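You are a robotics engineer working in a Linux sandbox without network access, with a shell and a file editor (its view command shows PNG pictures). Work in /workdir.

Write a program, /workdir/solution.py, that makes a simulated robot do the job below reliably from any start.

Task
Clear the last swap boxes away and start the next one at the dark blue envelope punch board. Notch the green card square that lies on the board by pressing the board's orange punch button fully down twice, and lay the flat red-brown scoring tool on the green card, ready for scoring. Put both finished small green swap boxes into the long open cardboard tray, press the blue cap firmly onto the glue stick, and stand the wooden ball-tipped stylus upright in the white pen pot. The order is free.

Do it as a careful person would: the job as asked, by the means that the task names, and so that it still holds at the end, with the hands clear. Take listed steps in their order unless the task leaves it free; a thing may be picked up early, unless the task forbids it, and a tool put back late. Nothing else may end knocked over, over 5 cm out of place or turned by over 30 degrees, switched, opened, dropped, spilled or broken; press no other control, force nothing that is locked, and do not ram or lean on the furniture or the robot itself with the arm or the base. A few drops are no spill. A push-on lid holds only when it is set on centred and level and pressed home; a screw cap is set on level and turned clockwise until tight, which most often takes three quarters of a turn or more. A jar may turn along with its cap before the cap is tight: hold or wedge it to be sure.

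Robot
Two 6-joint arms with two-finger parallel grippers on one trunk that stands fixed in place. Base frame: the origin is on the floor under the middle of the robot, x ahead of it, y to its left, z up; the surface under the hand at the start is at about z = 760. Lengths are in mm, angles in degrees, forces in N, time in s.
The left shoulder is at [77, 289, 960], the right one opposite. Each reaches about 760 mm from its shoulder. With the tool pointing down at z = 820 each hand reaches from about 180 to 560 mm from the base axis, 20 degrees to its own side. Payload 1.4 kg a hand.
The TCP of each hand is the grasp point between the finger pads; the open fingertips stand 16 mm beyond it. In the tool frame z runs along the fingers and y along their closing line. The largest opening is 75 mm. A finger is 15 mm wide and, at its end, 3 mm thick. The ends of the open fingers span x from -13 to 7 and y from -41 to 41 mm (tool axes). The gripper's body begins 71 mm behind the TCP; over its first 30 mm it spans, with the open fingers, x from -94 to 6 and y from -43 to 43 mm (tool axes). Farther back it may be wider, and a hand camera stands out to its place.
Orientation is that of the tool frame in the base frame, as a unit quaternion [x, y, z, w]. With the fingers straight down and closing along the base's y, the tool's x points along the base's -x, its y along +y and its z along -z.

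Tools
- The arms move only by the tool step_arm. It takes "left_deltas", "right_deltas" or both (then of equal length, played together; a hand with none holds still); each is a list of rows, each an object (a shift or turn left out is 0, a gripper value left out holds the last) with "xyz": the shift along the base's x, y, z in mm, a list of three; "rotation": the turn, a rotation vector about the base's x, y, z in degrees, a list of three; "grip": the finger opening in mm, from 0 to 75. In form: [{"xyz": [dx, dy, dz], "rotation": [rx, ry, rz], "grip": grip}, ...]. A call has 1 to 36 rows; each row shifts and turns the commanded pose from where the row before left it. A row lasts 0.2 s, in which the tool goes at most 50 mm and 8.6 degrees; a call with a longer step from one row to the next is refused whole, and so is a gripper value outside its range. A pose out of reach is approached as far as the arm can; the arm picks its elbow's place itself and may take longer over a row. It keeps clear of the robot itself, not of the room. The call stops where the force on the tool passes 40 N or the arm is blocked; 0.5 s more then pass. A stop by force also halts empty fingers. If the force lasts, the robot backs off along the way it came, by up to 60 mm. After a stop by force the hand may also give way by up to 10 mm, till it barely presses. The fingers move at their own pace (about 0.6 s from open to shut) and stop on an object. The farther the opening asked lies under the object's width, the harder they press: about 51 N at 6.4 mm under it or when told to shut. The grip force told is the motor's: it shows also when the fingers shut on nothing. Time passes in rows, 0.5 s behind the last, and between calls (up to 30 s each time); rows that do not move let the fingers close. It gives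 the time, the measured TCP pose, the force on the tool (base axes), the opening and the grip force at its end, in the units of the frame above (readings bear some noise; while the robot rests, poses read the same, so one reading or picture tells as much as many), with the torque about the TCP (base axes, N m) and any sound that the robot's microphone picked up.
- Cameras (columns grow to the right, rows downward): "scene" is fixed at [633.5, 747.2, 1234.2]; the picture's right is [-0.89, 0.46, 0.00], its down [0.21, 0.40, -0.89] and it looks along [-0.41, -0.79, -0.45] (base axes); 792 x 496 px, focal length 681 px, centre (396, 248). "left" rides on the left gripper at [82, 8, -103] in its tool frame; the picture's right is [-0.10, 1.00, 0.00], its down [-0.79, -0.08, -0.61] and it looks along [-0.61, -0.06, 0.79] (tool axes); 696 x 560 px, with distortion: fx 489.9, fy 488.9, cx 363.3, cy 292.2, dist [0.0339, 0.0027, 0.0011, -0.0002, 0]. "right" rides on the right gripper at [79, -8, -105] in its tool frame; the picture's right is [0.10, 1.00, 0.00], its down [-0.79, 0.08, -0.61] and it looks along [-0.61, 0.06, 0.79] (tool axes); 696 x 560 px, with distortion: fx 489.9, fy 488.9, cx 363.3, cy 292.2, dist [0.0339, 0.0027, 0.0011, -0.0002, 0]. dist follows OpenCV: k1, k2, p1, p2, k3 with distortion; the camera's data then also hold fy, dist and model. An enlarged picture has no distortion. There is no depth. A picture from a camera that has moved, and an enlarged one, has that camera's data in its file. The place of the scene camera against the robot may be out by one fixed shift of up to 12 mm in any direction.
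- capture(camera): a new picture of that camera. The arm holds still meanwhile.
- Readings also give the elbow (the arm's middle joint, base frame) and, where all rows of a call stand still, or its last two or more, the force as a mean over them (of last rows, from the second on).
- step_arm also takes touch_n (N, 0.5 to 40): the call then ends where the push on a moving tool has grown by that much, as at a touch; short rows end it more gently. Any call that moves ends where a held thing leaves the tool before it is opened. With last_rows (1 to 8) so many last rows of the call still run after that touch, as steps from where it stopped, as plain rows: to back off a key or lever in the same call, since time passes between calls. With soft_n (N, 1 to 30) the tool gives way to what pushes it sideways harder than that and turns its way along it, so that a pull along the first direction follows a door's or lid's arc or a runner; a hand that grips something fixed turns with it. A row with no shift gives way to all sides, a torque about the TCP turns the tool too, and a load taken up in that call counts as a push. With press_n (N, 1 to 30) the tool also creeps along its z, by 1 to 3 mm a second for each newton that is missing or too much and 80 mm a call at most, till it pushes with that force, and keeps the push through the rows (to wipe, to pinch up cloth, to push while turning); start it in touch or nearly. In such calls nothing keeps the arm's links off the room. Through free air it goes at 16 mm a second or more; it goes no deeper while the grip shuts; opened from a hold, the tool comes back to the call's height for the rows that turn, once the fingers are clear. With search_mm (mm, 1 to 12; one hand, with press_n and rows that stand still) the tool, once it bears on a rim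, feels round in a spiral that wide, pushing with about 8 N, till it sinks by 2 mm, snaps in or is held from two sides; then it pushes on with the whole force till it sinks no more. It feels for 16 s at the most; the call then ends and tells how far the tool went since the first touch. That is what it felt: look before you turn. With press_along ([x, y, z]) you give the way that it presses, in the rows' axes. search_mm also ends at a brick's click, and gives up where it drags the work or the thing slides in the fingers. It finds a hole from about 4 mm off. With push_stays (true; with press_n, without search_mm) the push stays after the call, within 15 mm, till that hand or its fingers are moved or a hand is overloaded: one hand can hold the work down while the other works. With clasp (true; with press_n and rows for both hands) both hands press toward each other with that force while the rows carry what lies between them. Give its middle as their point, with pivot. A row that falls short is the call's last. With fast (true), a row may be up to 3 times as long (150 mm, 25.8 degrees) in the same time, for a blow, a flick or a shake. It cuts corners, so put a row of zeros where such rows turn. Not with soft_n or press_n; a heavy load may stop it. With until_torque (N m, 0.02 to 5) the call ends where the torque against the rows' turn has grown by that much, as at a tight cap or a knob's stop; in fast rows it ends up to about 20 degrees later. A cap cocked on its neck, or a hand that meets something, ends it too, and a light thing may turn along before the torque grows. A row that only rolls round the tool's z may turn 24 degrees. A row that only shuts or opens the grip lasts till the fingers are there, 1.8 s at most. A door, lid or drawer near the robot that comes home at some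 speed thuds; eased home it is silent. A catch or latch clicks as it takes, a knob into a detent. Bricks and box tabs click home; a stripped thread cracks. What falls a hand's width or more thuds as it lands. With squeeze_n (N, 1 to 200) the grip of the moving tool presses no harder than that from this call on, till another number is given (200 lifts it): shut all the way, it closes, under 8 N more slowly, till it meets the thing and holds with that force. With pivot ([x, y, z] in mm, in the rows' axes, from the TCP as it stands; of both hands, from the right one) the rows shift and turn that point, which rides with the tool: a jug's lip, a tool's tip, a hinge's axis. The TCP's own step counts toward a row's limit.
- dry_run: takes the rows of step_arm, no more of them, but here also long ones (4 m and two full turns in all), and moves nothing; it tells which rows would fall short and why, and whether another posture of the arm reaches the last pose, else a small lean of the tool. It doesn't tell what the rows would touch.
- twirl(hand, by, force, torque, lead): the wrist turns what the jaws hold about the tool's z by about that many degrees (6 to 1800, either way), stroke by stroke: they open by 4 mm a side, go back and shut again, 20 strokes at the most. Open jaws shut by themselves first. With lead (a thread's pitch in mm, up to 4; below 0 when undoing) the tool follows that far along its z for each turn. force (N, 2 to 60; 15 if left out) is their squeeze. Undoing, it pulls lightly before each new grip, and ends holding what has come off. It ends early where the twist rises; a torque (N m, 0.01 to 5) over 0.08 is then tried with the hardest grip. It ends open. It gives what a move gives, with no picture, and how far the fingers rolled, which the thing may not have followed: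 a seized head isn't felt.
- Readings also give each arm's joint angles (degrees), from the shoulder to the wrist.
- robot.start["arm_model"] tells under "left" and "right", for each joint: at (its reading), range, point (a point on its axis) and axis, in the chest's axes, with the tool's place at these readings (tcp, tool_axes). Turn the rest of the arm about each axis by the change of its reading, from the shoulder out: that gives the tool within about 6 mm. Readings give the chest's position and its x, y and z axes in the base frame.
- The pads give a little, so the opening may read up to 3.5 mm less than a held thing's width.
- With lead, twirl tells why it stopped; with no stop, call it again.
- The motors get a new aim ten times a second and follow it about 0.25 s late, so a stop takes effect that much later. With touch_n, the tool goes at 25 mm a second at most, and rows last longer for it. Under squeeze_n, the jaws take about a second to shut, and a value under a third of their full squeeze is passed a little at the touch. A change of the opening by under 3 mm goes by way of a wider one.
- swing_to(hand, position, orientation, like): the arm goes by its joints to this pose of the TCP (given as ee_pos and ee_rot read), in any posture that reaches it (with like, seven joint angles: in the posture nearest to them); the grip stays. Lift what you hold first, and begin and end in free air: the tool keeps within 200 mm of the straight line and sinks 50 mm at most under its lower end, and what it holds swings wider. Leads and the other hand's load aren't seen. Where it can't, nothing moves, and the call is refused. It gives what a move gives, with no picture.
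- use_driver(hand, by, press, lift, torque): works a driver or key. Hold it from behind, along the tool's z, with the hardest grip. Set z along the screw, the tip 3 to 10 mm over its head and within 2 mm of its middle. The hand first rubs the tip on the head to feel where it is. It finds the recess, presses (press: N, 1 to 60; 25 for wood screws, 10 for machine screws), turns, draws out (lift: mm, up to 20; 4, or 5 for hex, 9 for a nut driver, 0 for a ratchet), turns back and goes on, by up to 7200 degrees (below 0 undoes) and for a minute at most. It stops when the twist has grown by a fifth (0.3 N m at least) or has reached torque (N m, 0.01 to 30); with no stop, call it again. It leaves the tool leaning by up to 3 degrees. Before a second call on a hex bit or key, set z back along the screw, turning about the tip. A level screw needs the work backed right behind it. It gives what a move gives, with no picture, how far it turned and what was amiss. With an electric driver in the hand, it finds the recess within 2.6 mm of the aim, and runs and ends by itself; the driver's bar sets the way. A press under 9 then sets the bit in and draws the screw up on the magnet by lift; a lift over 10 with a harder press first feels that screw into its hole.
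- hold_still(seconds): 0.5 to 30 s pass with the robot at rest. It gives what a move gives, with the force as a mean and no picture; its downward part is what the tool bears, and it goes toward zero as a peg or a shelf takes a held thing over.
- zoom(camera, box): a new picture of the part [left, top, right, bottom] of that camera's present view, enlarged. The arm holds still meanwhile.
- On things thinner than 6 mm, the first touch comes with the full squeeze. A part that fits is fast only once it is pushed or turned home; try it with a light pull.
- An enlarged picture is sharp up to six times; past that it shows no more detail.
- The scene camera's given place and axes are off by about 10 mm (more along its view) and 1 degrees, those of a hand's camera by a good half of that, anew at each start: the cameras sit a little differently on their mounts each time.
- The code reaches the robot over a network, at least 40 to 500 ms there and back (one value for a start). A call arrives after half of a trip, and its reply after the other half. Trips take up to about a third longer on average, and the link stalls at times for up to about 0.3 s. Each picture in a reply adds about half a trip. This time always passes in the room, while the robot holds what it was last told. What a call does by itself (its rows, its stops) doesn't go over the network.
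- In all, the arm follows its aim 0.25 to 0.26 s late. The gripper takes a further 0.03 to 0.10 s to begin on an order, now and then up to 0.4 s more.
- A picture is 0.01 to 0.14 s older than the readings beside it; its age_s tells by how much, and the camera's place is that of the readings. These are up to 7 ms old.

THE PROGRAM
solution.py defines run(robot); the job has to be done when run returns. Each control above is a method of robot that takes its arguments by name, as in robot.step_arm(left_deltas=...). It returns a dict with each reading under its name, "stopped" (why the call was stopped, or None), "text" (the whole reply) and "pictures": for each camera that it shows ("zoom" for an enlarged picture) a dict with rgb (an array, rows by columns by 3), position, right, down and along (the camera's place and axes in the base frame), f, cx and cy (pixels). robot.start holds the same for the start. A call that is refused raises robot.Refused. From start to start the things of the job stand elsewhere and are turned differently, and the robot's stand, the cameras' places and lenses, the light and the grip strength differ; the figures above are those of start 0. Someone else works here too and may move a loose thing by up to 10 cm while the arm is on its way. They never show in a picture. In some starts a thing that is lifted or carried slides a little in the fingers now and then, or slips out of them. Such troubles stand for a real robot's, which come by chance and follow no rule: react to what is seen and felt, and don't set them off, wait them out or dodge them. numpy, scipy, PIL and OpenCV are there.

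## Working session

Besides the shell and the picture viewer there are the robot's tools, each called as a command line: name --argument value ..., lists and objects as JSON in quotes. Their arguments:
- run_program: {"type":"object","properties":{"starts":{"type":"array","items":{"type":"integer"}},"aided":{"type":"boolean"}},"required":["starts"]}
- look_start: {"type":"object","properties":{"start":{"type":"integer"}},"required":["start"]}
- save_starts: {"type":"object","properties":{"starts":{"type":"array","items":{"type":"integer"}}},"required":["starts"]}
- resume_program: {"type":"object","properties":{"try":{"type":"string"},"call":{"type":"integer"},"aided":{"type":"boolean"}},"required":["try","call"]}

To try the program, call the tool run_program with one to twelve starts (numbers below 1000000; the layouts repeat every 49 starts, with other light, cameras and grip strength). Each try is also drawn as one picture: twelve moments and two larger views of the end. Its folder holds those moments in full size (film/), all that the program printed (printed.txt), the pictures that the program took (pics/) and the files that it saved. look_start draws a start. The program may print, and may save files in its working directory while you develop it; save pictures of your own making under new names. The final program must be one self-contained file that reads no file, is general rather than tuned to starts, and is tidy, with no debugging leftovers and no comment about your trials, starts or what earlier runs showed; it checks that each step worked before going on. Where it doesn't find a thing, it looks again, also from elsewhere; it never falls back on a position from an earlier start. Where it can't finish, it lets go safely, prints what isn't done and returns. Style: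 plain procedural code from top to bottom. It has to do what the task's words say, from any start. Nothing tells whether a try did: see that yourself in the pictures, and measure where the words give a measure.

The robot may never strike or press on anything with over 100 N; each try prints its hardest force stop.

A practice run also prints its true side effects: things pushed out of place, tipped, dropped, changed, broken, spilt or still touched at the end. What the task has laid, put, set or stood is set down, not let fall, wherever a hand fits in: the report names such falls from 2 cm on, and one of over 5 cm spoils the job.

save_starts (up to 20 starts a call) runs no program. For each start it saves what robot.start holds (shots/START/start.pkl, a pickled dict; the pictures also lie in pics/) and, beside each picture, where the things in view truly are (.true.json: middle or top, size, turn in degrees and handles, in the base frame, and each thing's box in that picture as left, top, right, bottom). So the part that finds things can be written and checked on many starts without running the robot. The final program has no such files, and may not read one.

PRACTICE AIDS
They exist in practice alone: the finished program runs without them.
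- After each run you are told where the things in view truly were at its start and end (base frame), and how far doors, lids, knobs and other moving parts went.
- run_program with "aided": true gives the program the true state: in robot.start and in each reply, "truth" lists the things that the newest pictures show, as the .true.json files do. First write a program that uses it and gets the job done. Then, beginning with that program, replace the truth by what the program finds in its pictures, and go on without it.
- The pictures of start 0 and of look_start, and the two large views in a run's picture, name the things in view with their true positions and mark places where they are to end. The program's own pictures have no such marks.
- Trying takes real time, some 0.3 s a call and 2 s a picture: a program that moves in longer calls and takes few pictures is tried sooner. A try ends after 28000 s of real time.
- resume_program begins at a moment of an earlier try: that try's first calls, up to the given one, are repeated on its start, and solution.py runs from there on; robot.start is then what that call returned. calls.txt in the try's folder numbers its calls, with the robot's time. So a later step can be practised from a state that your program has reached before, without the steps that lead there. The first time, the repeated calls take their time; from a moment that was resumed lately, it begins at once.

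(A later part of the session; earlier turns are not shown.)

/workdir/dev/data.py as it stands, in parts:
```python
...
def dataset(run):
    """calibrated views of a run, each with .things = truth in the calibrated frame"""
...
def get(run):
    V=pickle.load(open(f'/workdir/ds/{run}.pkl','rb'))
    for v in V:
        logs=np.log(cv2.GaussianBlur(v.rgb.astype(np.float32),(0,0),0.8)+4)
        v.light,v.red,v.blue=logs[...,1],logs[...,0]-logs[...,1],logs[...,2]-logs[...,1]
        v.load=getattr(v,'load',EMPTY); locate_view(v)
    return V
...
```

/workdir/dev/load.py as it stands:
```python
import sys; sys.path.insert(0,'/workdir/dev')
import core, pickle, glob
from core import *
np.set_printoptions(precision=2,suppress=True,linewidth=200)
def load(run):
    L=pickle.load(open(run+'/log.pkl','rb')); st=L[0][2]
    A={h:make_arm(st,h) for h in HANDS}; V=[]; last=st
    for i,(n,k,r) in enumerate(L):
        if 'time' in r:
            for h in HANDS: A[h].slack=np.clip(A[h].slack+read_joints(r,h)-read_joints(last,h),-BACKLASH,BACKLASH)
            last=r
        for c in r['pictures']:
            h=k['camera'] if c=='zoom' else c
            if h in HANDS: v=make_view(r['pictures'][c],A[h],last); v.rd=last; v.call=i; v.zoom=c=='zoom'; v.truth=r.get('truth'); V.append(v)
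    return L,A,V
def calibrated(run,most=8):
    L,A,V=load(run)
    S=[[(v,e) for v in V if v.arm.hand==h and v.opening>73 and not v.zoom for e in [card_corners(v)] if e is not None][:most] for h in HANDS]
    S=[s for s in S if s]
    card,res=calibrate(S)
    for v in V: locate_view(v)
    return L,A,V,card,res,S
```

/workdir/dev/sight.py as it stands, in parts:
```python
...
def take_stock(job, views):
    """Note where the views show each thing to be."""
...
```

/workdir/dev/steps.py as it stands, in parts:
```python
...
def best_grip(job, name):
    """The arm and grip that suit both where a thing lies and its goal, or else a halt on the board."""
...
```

View /workdir/runs/031_start31/film.png

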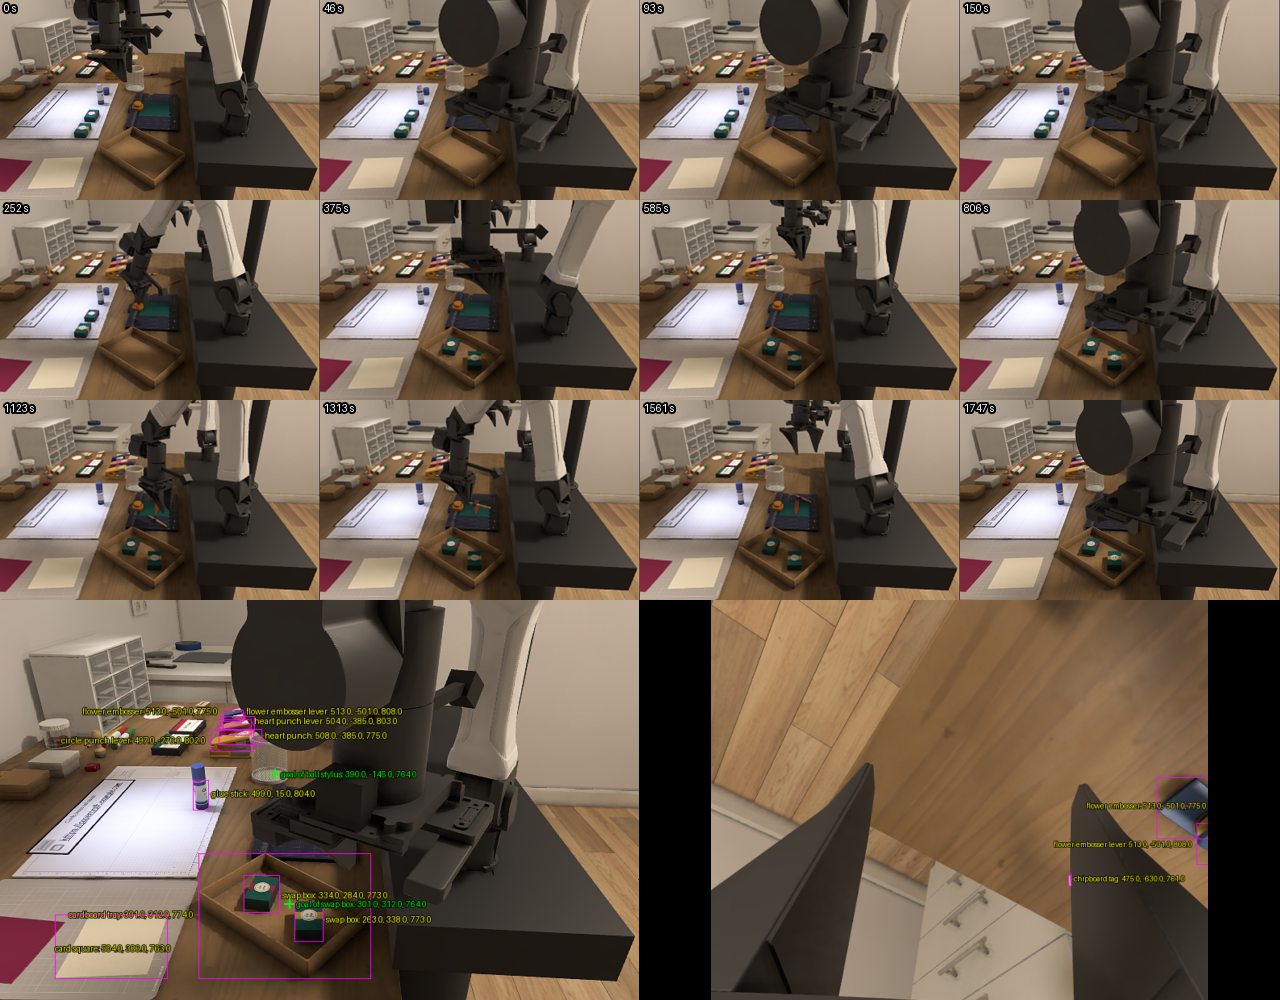

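```bash
cd /workdir && cut -c1-170 runs/031_start31/out.txt | grep -v "^      " | grep -n "stylus\|TROUBLE\|pot\|survey\|tool\|calib" | cut -c1-150 | head -60; grep -A11 survey runs/031_start31/out.txt | head -12; cat runs/031_start31/calls.txt | tail -3
```

```text
1:30 l TROUBLE swing [] there is no free way for the hand [222.6 221.  898.9] F [ 0.8 -2.2  1.6] o 75.1 
2:40 l TROUBLE swing [] the arm fell short of its aim [114.2  35.4 927.2] F [ 1.9 -5.2  1.8] o 75.1 
3:78 r TROUBLE swing [] the arm fell short of its aim [118.4  37.4 926.5] F [0.4 5.  0.9] o 74.7 
4:133 r calibrated [285.4  51.3 768.7] [6, 7] [(array([-0. ,  0.4, -0.8,  0.1, -0.4, -1.6]), array([ 1.4, -0.4,  4.6, -0.3, -0.2, -0.2]), array([ 0.5,
5:180 l survey 
46:493 r sighted stylus [ 331.5 -319.   760. ] [1.5 0.  0. ] 1 0.85 [ 326.7 -318.6  836.7] F [ 3.8  0.6 -0.9] o 22.8 
47:507 r at stylus 3.7936231275887167 [ 329.7 -319.5  775.5] F [-0.9  0.4  8.1] o 22.5 
48:511 r shut stylus [  2.   -0.   16.7 180.    0.    0.    0.   23.   -0. ] [ 330.1 -319.7  776. ] F [ 0.3 -0.2  2.1] o 8.2 
51:536 r sighted stylus [272.  -39.7 768. ] [ 0.   0.  -4.4] 359 0.91 [245.8 -79.4 988. ] F [ 0.2  0.6 -1.4] o 74.6 
52:559 l sighted stylus [272.  -40.7 768. ] [ 0. -1.  0.] 360 0.92 [251.1 -62.1 844.7] F [0.2 0.7 0.3] o 23.2 
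53:575 l at stylus 3.4573610302082898 [249.4 -58.7 783.2] F [ 1.4 -0.4  5.5] o 23.2 
54:578 l shut stylus [ 29.   -0.   16.7 180.    0.    0.    0.   23.   -3. ] [250.4 -59.  783.5] F [-2.1  3.4  2.2] o 6.8 
57:605 l sighted stylus [271.2 -40.1 768. ] [ 0.  -1.  -3.6] 1 0.91 [259.7 -10.7 959.9] F [-0.7 -0.9 -1.6] o 74.4 
58:626 r sighted stylus [266.7 -35.6 768. ] [-4.5  4.5  0. ] 0 0.85 [302.1 -68.3 844.9] F [0.  0.8 2.3] o 22.4 
59:643 r at stylus 1.59223646120563 [301.4 -64.4 782.6] F [-1.1  0.3  7.1] o 22.5 
60:646 r shut stylus [-45.8   0.   18.    0.   -6.    0.    0.   23.   -0. ] [301.6 -64.1 782.9] F [1.3 1.9 1.9] o 6.1 
63:672 r sighted stylus [270.5 -40.6 768. ] [ 0.5 -1.5 -3. ] -0 0.90 [244.4 -79.6 988. ] F [ 1.2  1.  -1.8] o 75.4 
64:694 l sighted stylus [270.  -41.1 768. ] [-0.5 -0.5  0. ] 1 0.92 [232.3 -70.9 848.3] F [-2.   3.9  0.2] o 23.5 
65:711 l at stylus 3.627152000938281 [233.2 -69.6 783.3] F [0.6 1.3 7.1] o 23.5 
66:715 l shut stylus [-47.    0.   16.7   0.    0.    0.    0.   23.   -0. ] [233.6 -69.4 783.7] F [0.2 1.1 1.3] o 5.9 
67:717 l TROUBLE move_thing ['stylus'] stopped in row 5 (left hand): the held thing left the tool; the commanded pose is now the measured one [234.5 -
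68:763 r survey 
69:838 l survey 
70:874 l sighted stylus [264.5 -57.  768. ] [ 2.5 -2.   0. ] 0 0.93 [216.3 -50.  846. ] F [ 0.5 -0.5  1.8] o 22.8 
71:890 l at stylus 3.6179079032217487 [218.1 -54.7 783.3] F [ 2.2 -2.7  5.8] o 22.8 
72:894 l shut stylus [-47.    0.   16.7   0.    0.    0.    0.   23.   -0. ] [217.8 -54.8 783.7] F [-0.1 -0.5  2. ] o 5.8 
75:918 l sighted stylus [275.6 -37.3 768. ] [-0.5  0.  -1.8] 359 0.92 [254.2   5.5 983.5] F [-0.3 -0.9 -2.1] o 74.9 
76:934 r sighted tool [ 223.5 -218.5  760. ] [6.  3.5 0. ] 0 0.81 [ 229.6 -212.9  836. ] F [ 1.3  0.9 -1.3] o 33.9 
77:950 r at tool 2.4913825811574952 [ 235.  -207.8  775.3] F [0.6 1.6 8. ] o 33.9 
78:953 r shut tool [14.1  0.  17.8  0.  -5.   0.   0.  34.  -3. ] [ 235.2 -208.4  775.6] F [1.2 0.8 1.7] o 14.4 
81:978 r sighted tool [281.   44.9 768. ] [ 0.  -5.5 -2.7] -2 0.92 [257.8   6.9 984. ] F [ 1.1  3.3 -0.3] o 75.1 
82:1024 l survey 
83:1060 l sighted stylus [276.  -36.5 768. ] [ 2. -1.  0.] 0 0.91 [240.4 -29.  847.8] F [-4.3  8.3 -0.3] o 37.0 
84:1077 l at stylus 4.383244680760413 [235.8 -16.5 787.5] F [ 0.8 -1.2  4.7] o 36.9 
85:1086 l shut stylus [-44.7  -1.4  20.1   0.  -12.    7.   -7.   37.   -0. ] [236.4 -18.7 785.9] F [ 2.1 -3.5  1.8] o 5.9 
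88:1111 l sighted stylus [278.1 134.3 768. ] [-2.5 -8.  -3.6] 358 0.92 [244.9 173.5 987.6] F [ 0.  -0.8 -1.7] o 74.8 
89:1123 l sighted stylus [280.1 132.8 768. ] [ 2.  -1.5  0. ] 360 0.89 [243.8 168.2 843.1] F [-1.6  2.9  2.1] o 24.7 
90:1137 l at stylus 4.247468249545932 [247.5 165.9 783.9] F [ 0.  -1.4  4.9] o 22.5 
91:1141 l shut stylus [-47.    0.   16.7   0.    0.    0.    0.   23.   -0. ] [247.9 165.8 784.2] F [ 1.  -0.7  0.7] o 6.0 
94:1166 l sighted stylus [267.1 -36.4 768. ] [-1.   0.5 -2.3] 359 0.93 [248.3   4.1 985.4] F [-0.8 -1.2 -1.3] o 74.7 
95:1175 l sighted stylus [268.6 -35.9 768. ] [1.5 0.5 0. ] 360 0.70 [279.2 -48.8 845.5] F [ 1.7 -4.4  0.7] o 25.0 
96:1191 l at stylus 3.503433869155856 [285.5 -52.2 784. ] F [-0.7  0.7  5. ] o 22.8 
97:1195 l shut stylus [23.9  0.  17.5  0.   6.   0.   0.  23.  -3.9] [285.5 -52.4 784.2] F [-0.   0.5  1.7] o 6.1 
100:1221 l sighted stylus [276.1 139.4 768. ] [-1.5 -1.  -3.2] 358 0.92 [244.2 171.5 987.8] F [-0.6 -0.2 -2.6] o 74.7 
101:1233 l sighted stylus [278.1 138.4 768. ] [ 2. -1.  0.] 360 0.93 [232.8 158.4 843.5] F [ 2.4 -0.5  1.4] o 24.8 
102:1248 l at stylus 4.221740889462126 [236.1 157.1 783.9] F [-1.1 -1.6  6.2] o 22.7 
103:1251 l shut stylus [-47.    0.   16.7   0.    0.    0.    0.   23.   -0. ] [236.4 157.  783.9] F [-0.4  0.5  0.7] o 6.2 
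106:1275 l sighted stylus [267.4 -37.3 768. ] [-2.   1.  -4.6] 360 0.92 [255.1  -6.9 960.6] F [-1.3  3.  -2.9] o 75.0 
107:1284 l sighted stylus [267.9 -36.8 768. ] [0.5 0.5 0. ] 360 0.71 [280.5 -49.8 844.6] F [ 2.6 -6.2  1.5] o 30.7 
108:1300 l at stylus 3.1006480909229595 [286.3 -53.4 783.6] F [ 0.8 -1.8  5.4] o 22.6 
109:1304 l shut stylus [23.9  0.  17.5  0.   6.   0.   0.  23.  -3.9] [286.4 -53.7 784.3] F [ 0.6 -0.9  1.7] o 5.6 
112:1328 l sighted stylus [278.2 141.6 768. ] [-1.5 -1.  -4.5] 359 0.92 [246.5 173.1 988.4] F [ 0.2 -0.2 -2.6] o 74.8 
113:1372 r survey 
114:1410 l sighted stylus [280.5 140.5 768. ] [ 2. -1.  0.] -1 0.93 [234.7 161.4 844.7] F [1.1 1.  1.8] o 22.6 
115:1424 l at stylus 3.958285168392649 [237.1 160.3 783.7] F [-2.2  1.4  5.6] o 22.6 
116:1428 l shut stylus [-47.    0.   16.7   0.    0.    0.    0.   23.   -0. ] [236.9 160.7 784. ] F [ 1.3 -0.9  0.6] o 5.5 
119:1452 l sighted stylus [266.  -36.8 768. ] [-2.   0.  -2.8] 360 0.92 [246.8   5.6 987.4] F [-1.1 -0.4 -2.5] o 75.1 
120:1462 l sighted stylus [266.  -36.8 768. ] [0. 0. 0.] 360 0.72 [278.3 -46.3 846.4] F [-1.3  1.5  1.4] o 24.7 
121:1478 l at stylus 3.3782175299871824 [283.6 -53.1 783.8] F [-2.   0.5  4.7] o 23.0 
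122:1481 l shut stylus [23.9  0.  17.5  0.   6.   0.   0.  23.  -3.9] [283.5 -52.6 784.1] F [ 0.6 -0.9  1.8] o 6.5 
180 l survey 
      card [285.   52.  768.7] 0 0.81 
      button [348.   48.  768.7] 0 0.53 
      tray [301.  313.5 760. ] 144 0.74 
      pot [ 389.5 -144.   760. ] 0 0.45 
      stick [499.5  15.5 764. ] 0 0.47 
      cap [499.  -69.5 764. ] 0 0.65 
      first box [499.5 126.5 764. ] 90 0.57 
      second box [500.5 216.5 764. ] 90 0.57 
      tool [ 217.  -222.5  760. ] 44 0.79 
      stylus [ 330. -319.  760.] 204 0.84 133 [364.4 386.8 987.6] F [4.7 0.9 1.3] o 75.1 
213 l sighted button [349.5  50.5 768.7] [1.5 2.5 0. ] 0 0.61 [325.8  67.3 871.4] F [ 4.  -3.9  0.8] o 0.0 
754 1716.8 s step_arm
755 1717.3 s capture
756 1746.7 s step_arm
```

```bash
cd /workdir && cat > /tmp/s.py <<'EOF'
import pickle,glob,numpy as np
np.set_printoptions(precision=0,suppress=True)
for run in sorted(glob.glob('/workdir/runs/02[69]*')+glob.glob('/workdir/runs/030*')):
    try: L=pickle.load(open(run+'/log.pkl','rb'))
    except Exception: continue
    out=[]; t=0; pot=None; last=None
    for n,k,r in L:
        t=r.get('time',t)
        for x in r.get('truth') or []:
            if x['name']=='pen pot' and 'centre' in x: pot=np.array(x['centre'])
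        for x in r.get('truth') or []:
            if x['name']=='ball stylus' and 'centre' in x and pot is not None and np.linalg.norm((x['centre']-pot)[:2])<45 and x['centre'][2]>790:
                s='%s %s'%((x['centre']-pot)[:2],x['foot_top_z'])+' %s'%x.get('tilt')
                if s!=last: out.append('%.0f: '%t+s)
                last=s
    print(run[14:],*out,sep=' | ')
    if out: ex=x
EOF
python /tmp/s.py | cut -c1-330; grep -h -A3 "shut stylus" runs/030*/out.txt | grep "shut sty\|down" | cut -c1-150
```

```text
026_start1 | 662: [-36. -20.] [910.0, 951.0] 17 | 666: [ 5. -1.] [889.0, 998.0] 79 | 670: [ 4. -1.] [786.0, 895.0] 79 | 671: [3. 2.] [782.0, 891.0] 79 | 672: [3. 2.] [777.0, 885.0] 79 | 673: [23. 12.] [763.0, 871.0] 76
026_start3 | 764: [ 5. -1.] [867.0, 975.0] 76 | 766: [ 6. -1.] [868.0, 976.0] 76 | 768: [ 5. -1.] [763.0, 870.0] 76 | 770: [ 5. -2.] [763.0, 870.0] 76 | 771: [ 6. -1.] [763.0, 870.0] 75 | 772: [ 2. -3.] [761.0, 850.0] 96
029_start27 | 518: [ 2. -3.] [878.0, 984.0] 72 | 519: [ 1. -3.] [875.0, 981.0] 71 | 521: [ 1. -3.] [775.0, 881.0] 71 | 522: [20. -1.] [763.0, 868.0] 70
029_start28 | 295: [8. 3.] [887.0, 992.0] 70 | 296: [8. 4.] [887.0, 992.0] 70 | 298: [6. 6.] [783.0, 888.0] 70 | 299: [4. 7.] [779.0, 884.0] 70 | 300: [3. 8.] [775.0, 880.0] 70 | 302: [12. 20.] [763.0, 870.0] 73
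029_start31
029_start33
029_start38 | 315: [4. 5.] [894.0, 997.0] 67 | 316: [3. 5.] [890.0, 993.0] 66 | 318: [2. 7.] [791.0, 894.0] 66 | 320: [2. 7.] [786.0, 889.0] 66 | 321: [2. 8.] [782.0, 885.0] 66 | 322: [2. 8.] [779.0, 883.0] 66 | 323: [-1. -1.] [761.0, 850.0] 129
029_start6 | 358: [1. 3.] [873.0, 981.0] 80 | 362: [1. 1.] [771.0, 880.0] 80 | 363: [0. 1.] [767.0, 875.0] 80 | 364: [1. 2.] [763.0, 872.0] 80 | 366: [-2.  3.] [761.0, 851.0] 51
030_start14 | 321: [9. 4.] [894.0, 1000.0] 71 | 322: [8. 2.] [893.0, 998.0] 70 | 324: [5. 3.] [790.0, 895.0] 70 | 325: [5. 3.] [786.0, 891.0] 70 | 326: [5. 4.] [783.0, 888.0] 70 | 327: [4. 4.] [781.0, 886.0] 70 | 329: [18. 12.] [763.0, 870.0] 88
030_start21 | 379: [ 6. -5.] [891.0, 999.0] 81 | 380: [ 5. -4.] [888.0, 997.0] 81 | 382: [ 0. -4.] [791.0, 900.0] 81 | 384: [ 1. -5.] [786.0, 895.0] 81 | 385: [ 0. -5.] [781.0, 890.0] 81 | 386: [ 12. -23.] [763.0, 871.0] 77
030_start27 | 349: [3. 1.] [894.0, 1002.0] 80 | 349: [3. 1.] [894.0, 1003.0] 80 | 350: [3. 1.] [895.0, 1004.0] 80 | 352: [1. 2.] [791.0, 900.0] 80 | 353: [1. 3.] [787.0, 896.0] 80 | 354: [1. 3.] [783.0, 891.0] 80 | 356: [0. 3.] [780.0, 888.0] 80 | 357: [0. 0.] [761.0, 850.0] 129
030_start33 | 355: [ 5. -5.] [887.0, 996.0] 81 | 356: [ 5. -4.] [884.0, 993.0] 81 | 358: [ 5. -4.] [782.0, 891.0] 81 | 360: [ 4. -4.] [778.0, 887.0] 81 | 361: [ 4. -4.] [775.0, 884.0] 81 | 362: [ 4. -4.] [771.0, 880.0] 81 | 363: [ 4. -4.] [769.0, 878.0] 81 | 364: [ 10. -14.] [762.0, 868.0] 74
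030_start34 | 368: [ 3. -7.] [898.0, 1006.0] 81 | 369: [ 3. -6.] [897.0, 1006.0] 82 | 372: [ 3. -6.] [800.0, 909.0] 82 | 373: [ 3. -5.] [795.0, 904.0] 82 | 374: [ 3. -6.] [791.0, 900.0] 82 | 375: [ 3. -6.] [786.0, 895.0] 81 | 376: [ 4. -6.] [785.0, 894.0] 82 | 377: [-4. -8.] [761.0, 854.0] 126 | 379: [1. 0.] [761.0, 849.0] 50
030_start4 | 430: [ 3. -2.] [895.0, 1004.0] 81 | 431: [ 3. -2.] [893.0, 1002.0] 81 | 434: [ 4. -2.] [796.0, 905.0] 81 | 435: [ 3. -1.] [791.0, 900.0] 81 | 436: [ 3. -2.] [785.0, 894.0] 81 | 437: [ 3. -2.] [783.0, 892.0] 81 | 439: [ 3. -2.] [778.0, 887.0] 81 | 440: [ 19. -13.] [763.0, 870.0] 73
030_start9 | 451: [ 0. -1.] [890.0, 998.0] 79 | 453: [ 1. -2.] [891.0, 1000.0] 80 | 455: [ 0. -2.] [791.0, 900.0] 80 | 457: [-1. -1.] [782.0, 891.0] 79 | 458: [ 0. -2.] [780.0, 888.0] 79 | 460: [ -3. -15.] [762.0, 866.0] 68
312 r shut stylus [-36.9  -0.   17.5 180.    6.    0.    0.   23.   -0.9] [ 434.4 -357.   778.8] F [-1.  -0.2  0.9] o 6.6 
327 r down -0.2569834352714224 [ 444.4 -186.4  870.7] F [-0.5 -0.2  2.8] o 6.3 
313 r shut stylus [ 30.1  -0.   17.5 180.    6.    0.    0.   23.   -3.9] [ 358.4 -274.2  778.5] F [-1.1 -1.1  1.8] o 6.5 
325 r down 1.2555424236072668 [300.8 -56.7 790.7] F [0.2 0.2 2.6] o 6.5 
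369 l shut stylus [ 28.5   0.   19.9   0.  -18.    0.    0.   23.   -3. ] [305.7 -59.3 785.6] F [ 0.5 -2.5  1.9] o 6.0 
385 l down 0.9842454576903492 [ 436.1 -139.2  864.8] F [-0.2  1.3  1.9] o 6.0 
340 r shut stylus [-38.    1.3  17.8 180.    0.    7.   -7.   37.   -0. ] [ 459.9 -338.8  779.8] F [-0.1 -0.2  1.7] o 5.6 
356 r down -0.13378982296069353 [ 481.7 -244.5  878.7] F [0.6 0.2 2.7] o 5.6 
293 r shut stylus [23.9  0.  17.5  0.   6.   0.   0.  23.  -3.9] [ 459.6 -227.6  778.4] F [0.8 0.1 2.3] o 6.7 
305 r down -0.816465923568785 [343.2 -25.5 788.4] F [-0.9 -0.4  2. ] o 6.7 
346 l shut stylus [-41.5   0.   19.9 180.  -18.    0.    0.   23.   -0. ] [296.3 -68.3 786.7] F [-1.   1.5  2.4] o 6.2 
363 l down 0.9462813963754115 [ 407.7 -150.3  865.6] F [0.  0.6 1.7] o 6.2 
308 r shut stylus [-42.    0.   16.7   0.    0.    0.    0.   23.   -0. ] [ 412.4 -310.   775.2] F [-0.   0.3  1.1] o 6.0 
320 r down -0.15974401207677147 [287.1 -68.5 786.7] F [-2.4 -2.3  0.5] o 6.0 
359 l shut stylus [-39.2  -0.   18.  180.   -6.    0.    0.   23.   -0. ] [291.7 -67.3 784.9] F [-1.2  2.7  3.8] o 6.3 
376 l down 1.360186786813756 [ 359.  -178.3  876.4] F [-1.   1.   2.4] o 6.3 
363 r shut stylus [ 31.2  -0.   18.1 180.   12.    0.    0.   23.   -4.8] [ 429.8 -248.8  777.3] F [ 1.9 -0.   1.4] o 6.3 
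376 r down 0.04940576889396198 [346.9 -12.  788.6] F [-4.7 -2.5  0.3] o 6.3 
419 l shut stylus [ 29.6   0.   20.6   0.  -24.    0.    0.   23.   -3. ] [347.5  -9.  786.5] F [ 0.6 -2.8  1.8] o 7.2 
439 l down -2.0959735242292936 [ 486.3 -111.2  862.3] F [-0.4 -0.5  1.9] o 7.2 
374 r shut stylus [-5.3  0.  18.5  0.  18.   0.   0.  23.  -2.7] [ 476.6 -332.6  780.3] F [-1.4  0.2  1. ] o 7.9 
391 r down -0.05091994998520022 [317.8 -41.6 791.5] F [-1.   0.5  2.3] o 7.9 
439 l shut stylus [-38.   -0.   16.7 180.    0.    0.    7.   37.   -0. ] [294.9 -70.4 784.7] F [ 0.2 -0.1  2.4] o 5.8 
458 l down 0.8529310284602616 [ 438.6 -179.5  875. ] F [-2.2  4.1  1.6] o 5.8 
```

```bash
cd /workdir
python - <<'EOF'
import pickle
for run in ('031_start31','031_start34'):
    L=pickle.load(open(f'/workdir/runs/{run}/log.pkl','rb'))
    for i,(n,k,r) in enumerate(L):
        t=r.get('text','')
        if 'out of reach' in t or 'commanded pose is now' in t or r.get('stopped'):
            print(run,i,n,r.get('time'),[l for l in t.split('\n') if 'reach' in l or 'commanded' in l or 'heard' in l or 'note' in l][:3]); h='left' if 'left_deltas' in k else 'right'; print('    ',r[h+'_ee_pos'],r[h+'_joint angles'])
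EOF
cat > dev/mkjob.py <<'EOF'
"""mkjob.py run : things+clutter+arms from the first survey of an unaided run"""
import sys; sys.path.insert(0,'/workdir/dev')
from data import *
from sight import *
run=sys.argv[1]; V=dataset(run)
t=float([l for l in open(f'/workdir/runs/{run}/out.txt') if 'calibrated' in l][0].split()[0])
i=[k for k,v in enumerate(V) if v.rd['time']>t+0.6][0]
job=SimpleNamespace(held=None); take_stock(job,V[i:i+10]); job.arms={v.arm.hand:v.arm for v in V}
pickle.dump(job,open(f'/workdir/ds/job_{run}.pk','wb')); print(job.things)
EOF
python dev/mkjob.py 031_start31 >/dev/null & python dev/mkjob.py 031_start34 > /dev/null; wait
```

```text
031_start31 16 step_arm 40.4 ["left hand out of reach, approached as far as the arm can: row 11 (row 11: the arm would meet the robot's body; short by 6.0 mm and 3.0 degrees)"]
     [114.1, 34.1, 929.5] [80.0, 6.3, 0.0, 108.5, 73.2, 106.8, 101.9]
031_start31 32 step_arm 78.0 ["right hand out of reach, approached as far as the arm can: row 6 (row 6: the arm would meet the robot's body; short by 16.0 mm and 4.0 degrees)"]
     [118.2, 40.4, 930.0] [84.9, 11.8, 0.0, 102.5, 55.7, 112.5, 62.3]
031_start31 305 step_arm 717.2 ['stopped in row 5 (left hand): the held thing left the tool; the commanded pose is now the measured one']
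     [233.8, -73.4, 847.7] [59.2, 33.0, 0.0, 92.4, 53.5, 90.5, 98.9]
031_start34 133 step_arm 285.2 ['stopped in row 9 (left hand): the held thing left the tool; the commanded pose is now the measured one']
     [435.4, 236.2, 937.3] [4.8, 23.2, 0.0, 85.9, 64.6, 91.9, 59.0]
031_start34 316 step_arm 624.4 ["left hand out of reach, approached as far as the arm can: row 2 (row 2: the arm would meet the robot's body; short by 4.0 mm and 1.0 degrees)"]
     [233.2, -158.3, 785.3] [68.3, 48.6, 0.0, 80.7, 30.8, 80.8, -24.6]
031_start34 328 step_arm 639.7 ["left hand out of reach, approached as far as the arm can: row 1 (row 1: the arm would meet the robot's body; short by 4.0 mm and 0.0 degrees)"]
     [231.6, -160.9, 790.8] [68.6, 48.3, 0.0, 80.1, 31.5, 81.1, -24.2]
031_start34 344 step_arm 663.1 ['stopped in row 5 (left hand): the held thing left the tool; the commanded pose is now the measured one']
     [234.4, -156.2, 840.0] [68.0, 43.2, 0.0, 77.4, 39.1, 80.8, -24.3]
```

```bash
cd /workdir && cat > /tmp/p.py <<'EOF'
import sys; sys.path.insert(0,'/workdir/dev')
from data import *
from steps import *
import cProfile,pstats
V=get('030_start4')[18:28]; job=SimpleNamespace(held=None)
cProfile.run('take_stock(job,V)','/tmp/p1'); pstats.Stats('/tmp/p1').sort_stats('tottime').print_stats(8)
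job.arms={v.arm.hand:v.arm for v in V}
cProfile.run('[best_grip(job,n) for n in ("first box","cap","stylus","tool")]','/tmp/p2'); pstats.Stats('/tmp/p2').sort_stats('cumtime').print_stats(14)
EOF
python /tmp/p.py | grep -v "^$" | cut -c1-150; python -c "import cv2,numpy,scipy;print(cv2.__version__,numpy.__version__,scipy.__version__,cv2.getNumThreads())"; python --version
```

```text
Mon Dec 21 23:02:59 2026    /tmp/p1
         133826 function calls in 28.649 seconds
   Ordered by: internal time
   List reduced from 116 to 8 due to restriction <8>
   ncalls  tottime  percall  cumtime  percall filename:lineno(function)
    28901    5.938    0.000    5.966    0.000 /workdir/dev/sight.py:114(<genexpr>)
      810    4.945    0.006    4.945    0.006 /workdir/dev/core.py:516(project)
       81    4.197    0.052   17.487    0.216 /workdir/dev/sight.py:85(chart)
     1378    3.767    0.003    9.734    0.007 {built-in method builtins.sum}
     1620    2.258    0.001    2.258    0.001 {remap}
      863    2.083    0.002    2.083    0.002 {method 'reduce' of 'numpy.ufunc' objects}
       21    1.120    0.053   27.865    1.327 /workdir/dev/sight.py:102(match)
     1800    0.883    0.000    1.328    0.001 /workdir/dev/sight.py:6(ramp)
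Mon Dec 21 23:03:18 2026    /tmp/p2
         503220 function calls in 18.610 seconds
   Ordered by: cumulative time
   List reduced from 190 to 14 due to restriction <14>
   ncalls  tottime  percall  cumtime  percall filename:lineno(function)
        1    0.000    0.000   18.610   18.610 {built-in method builtins.exec}
        1    0.000    0.000   18.610   18.610 <string>:1(<module>)
        4    0.001    0.000   18.610    4.652 /workdir/dev/steps.py:114(best_grip)
       20    0.013    0.001   18.558    0.928 /workdir/dev/core.py:263(rate)
       53    0.007    0.000   11.464    0.216 /workdir/dev/core.py:256(joint_room)
       53    0.011    0.000   11.216    0.212 /workdir/dev/core.py:156(joints_for)
      106    1.624    0.015   11.021    0.104 /workdir/dev/core.py:104(inverse)
       20    6.723    0.336    6.878    0.344 /workdir/dev/core.py:212(clearance)
     1802    4.082    0.002    5.308    0.003 /workdir/dev/core.py:93(forward)
     1696    1.466    0.001    2.387    0.001 /workdir/dev/core.py:26(rotvec)
    11097    0.816    0.000    0.816    0.000 /workdir/dev/core.py:22(turn)
4.12.0 2.3.5 1.16.1 2
Python 3.13.15
```

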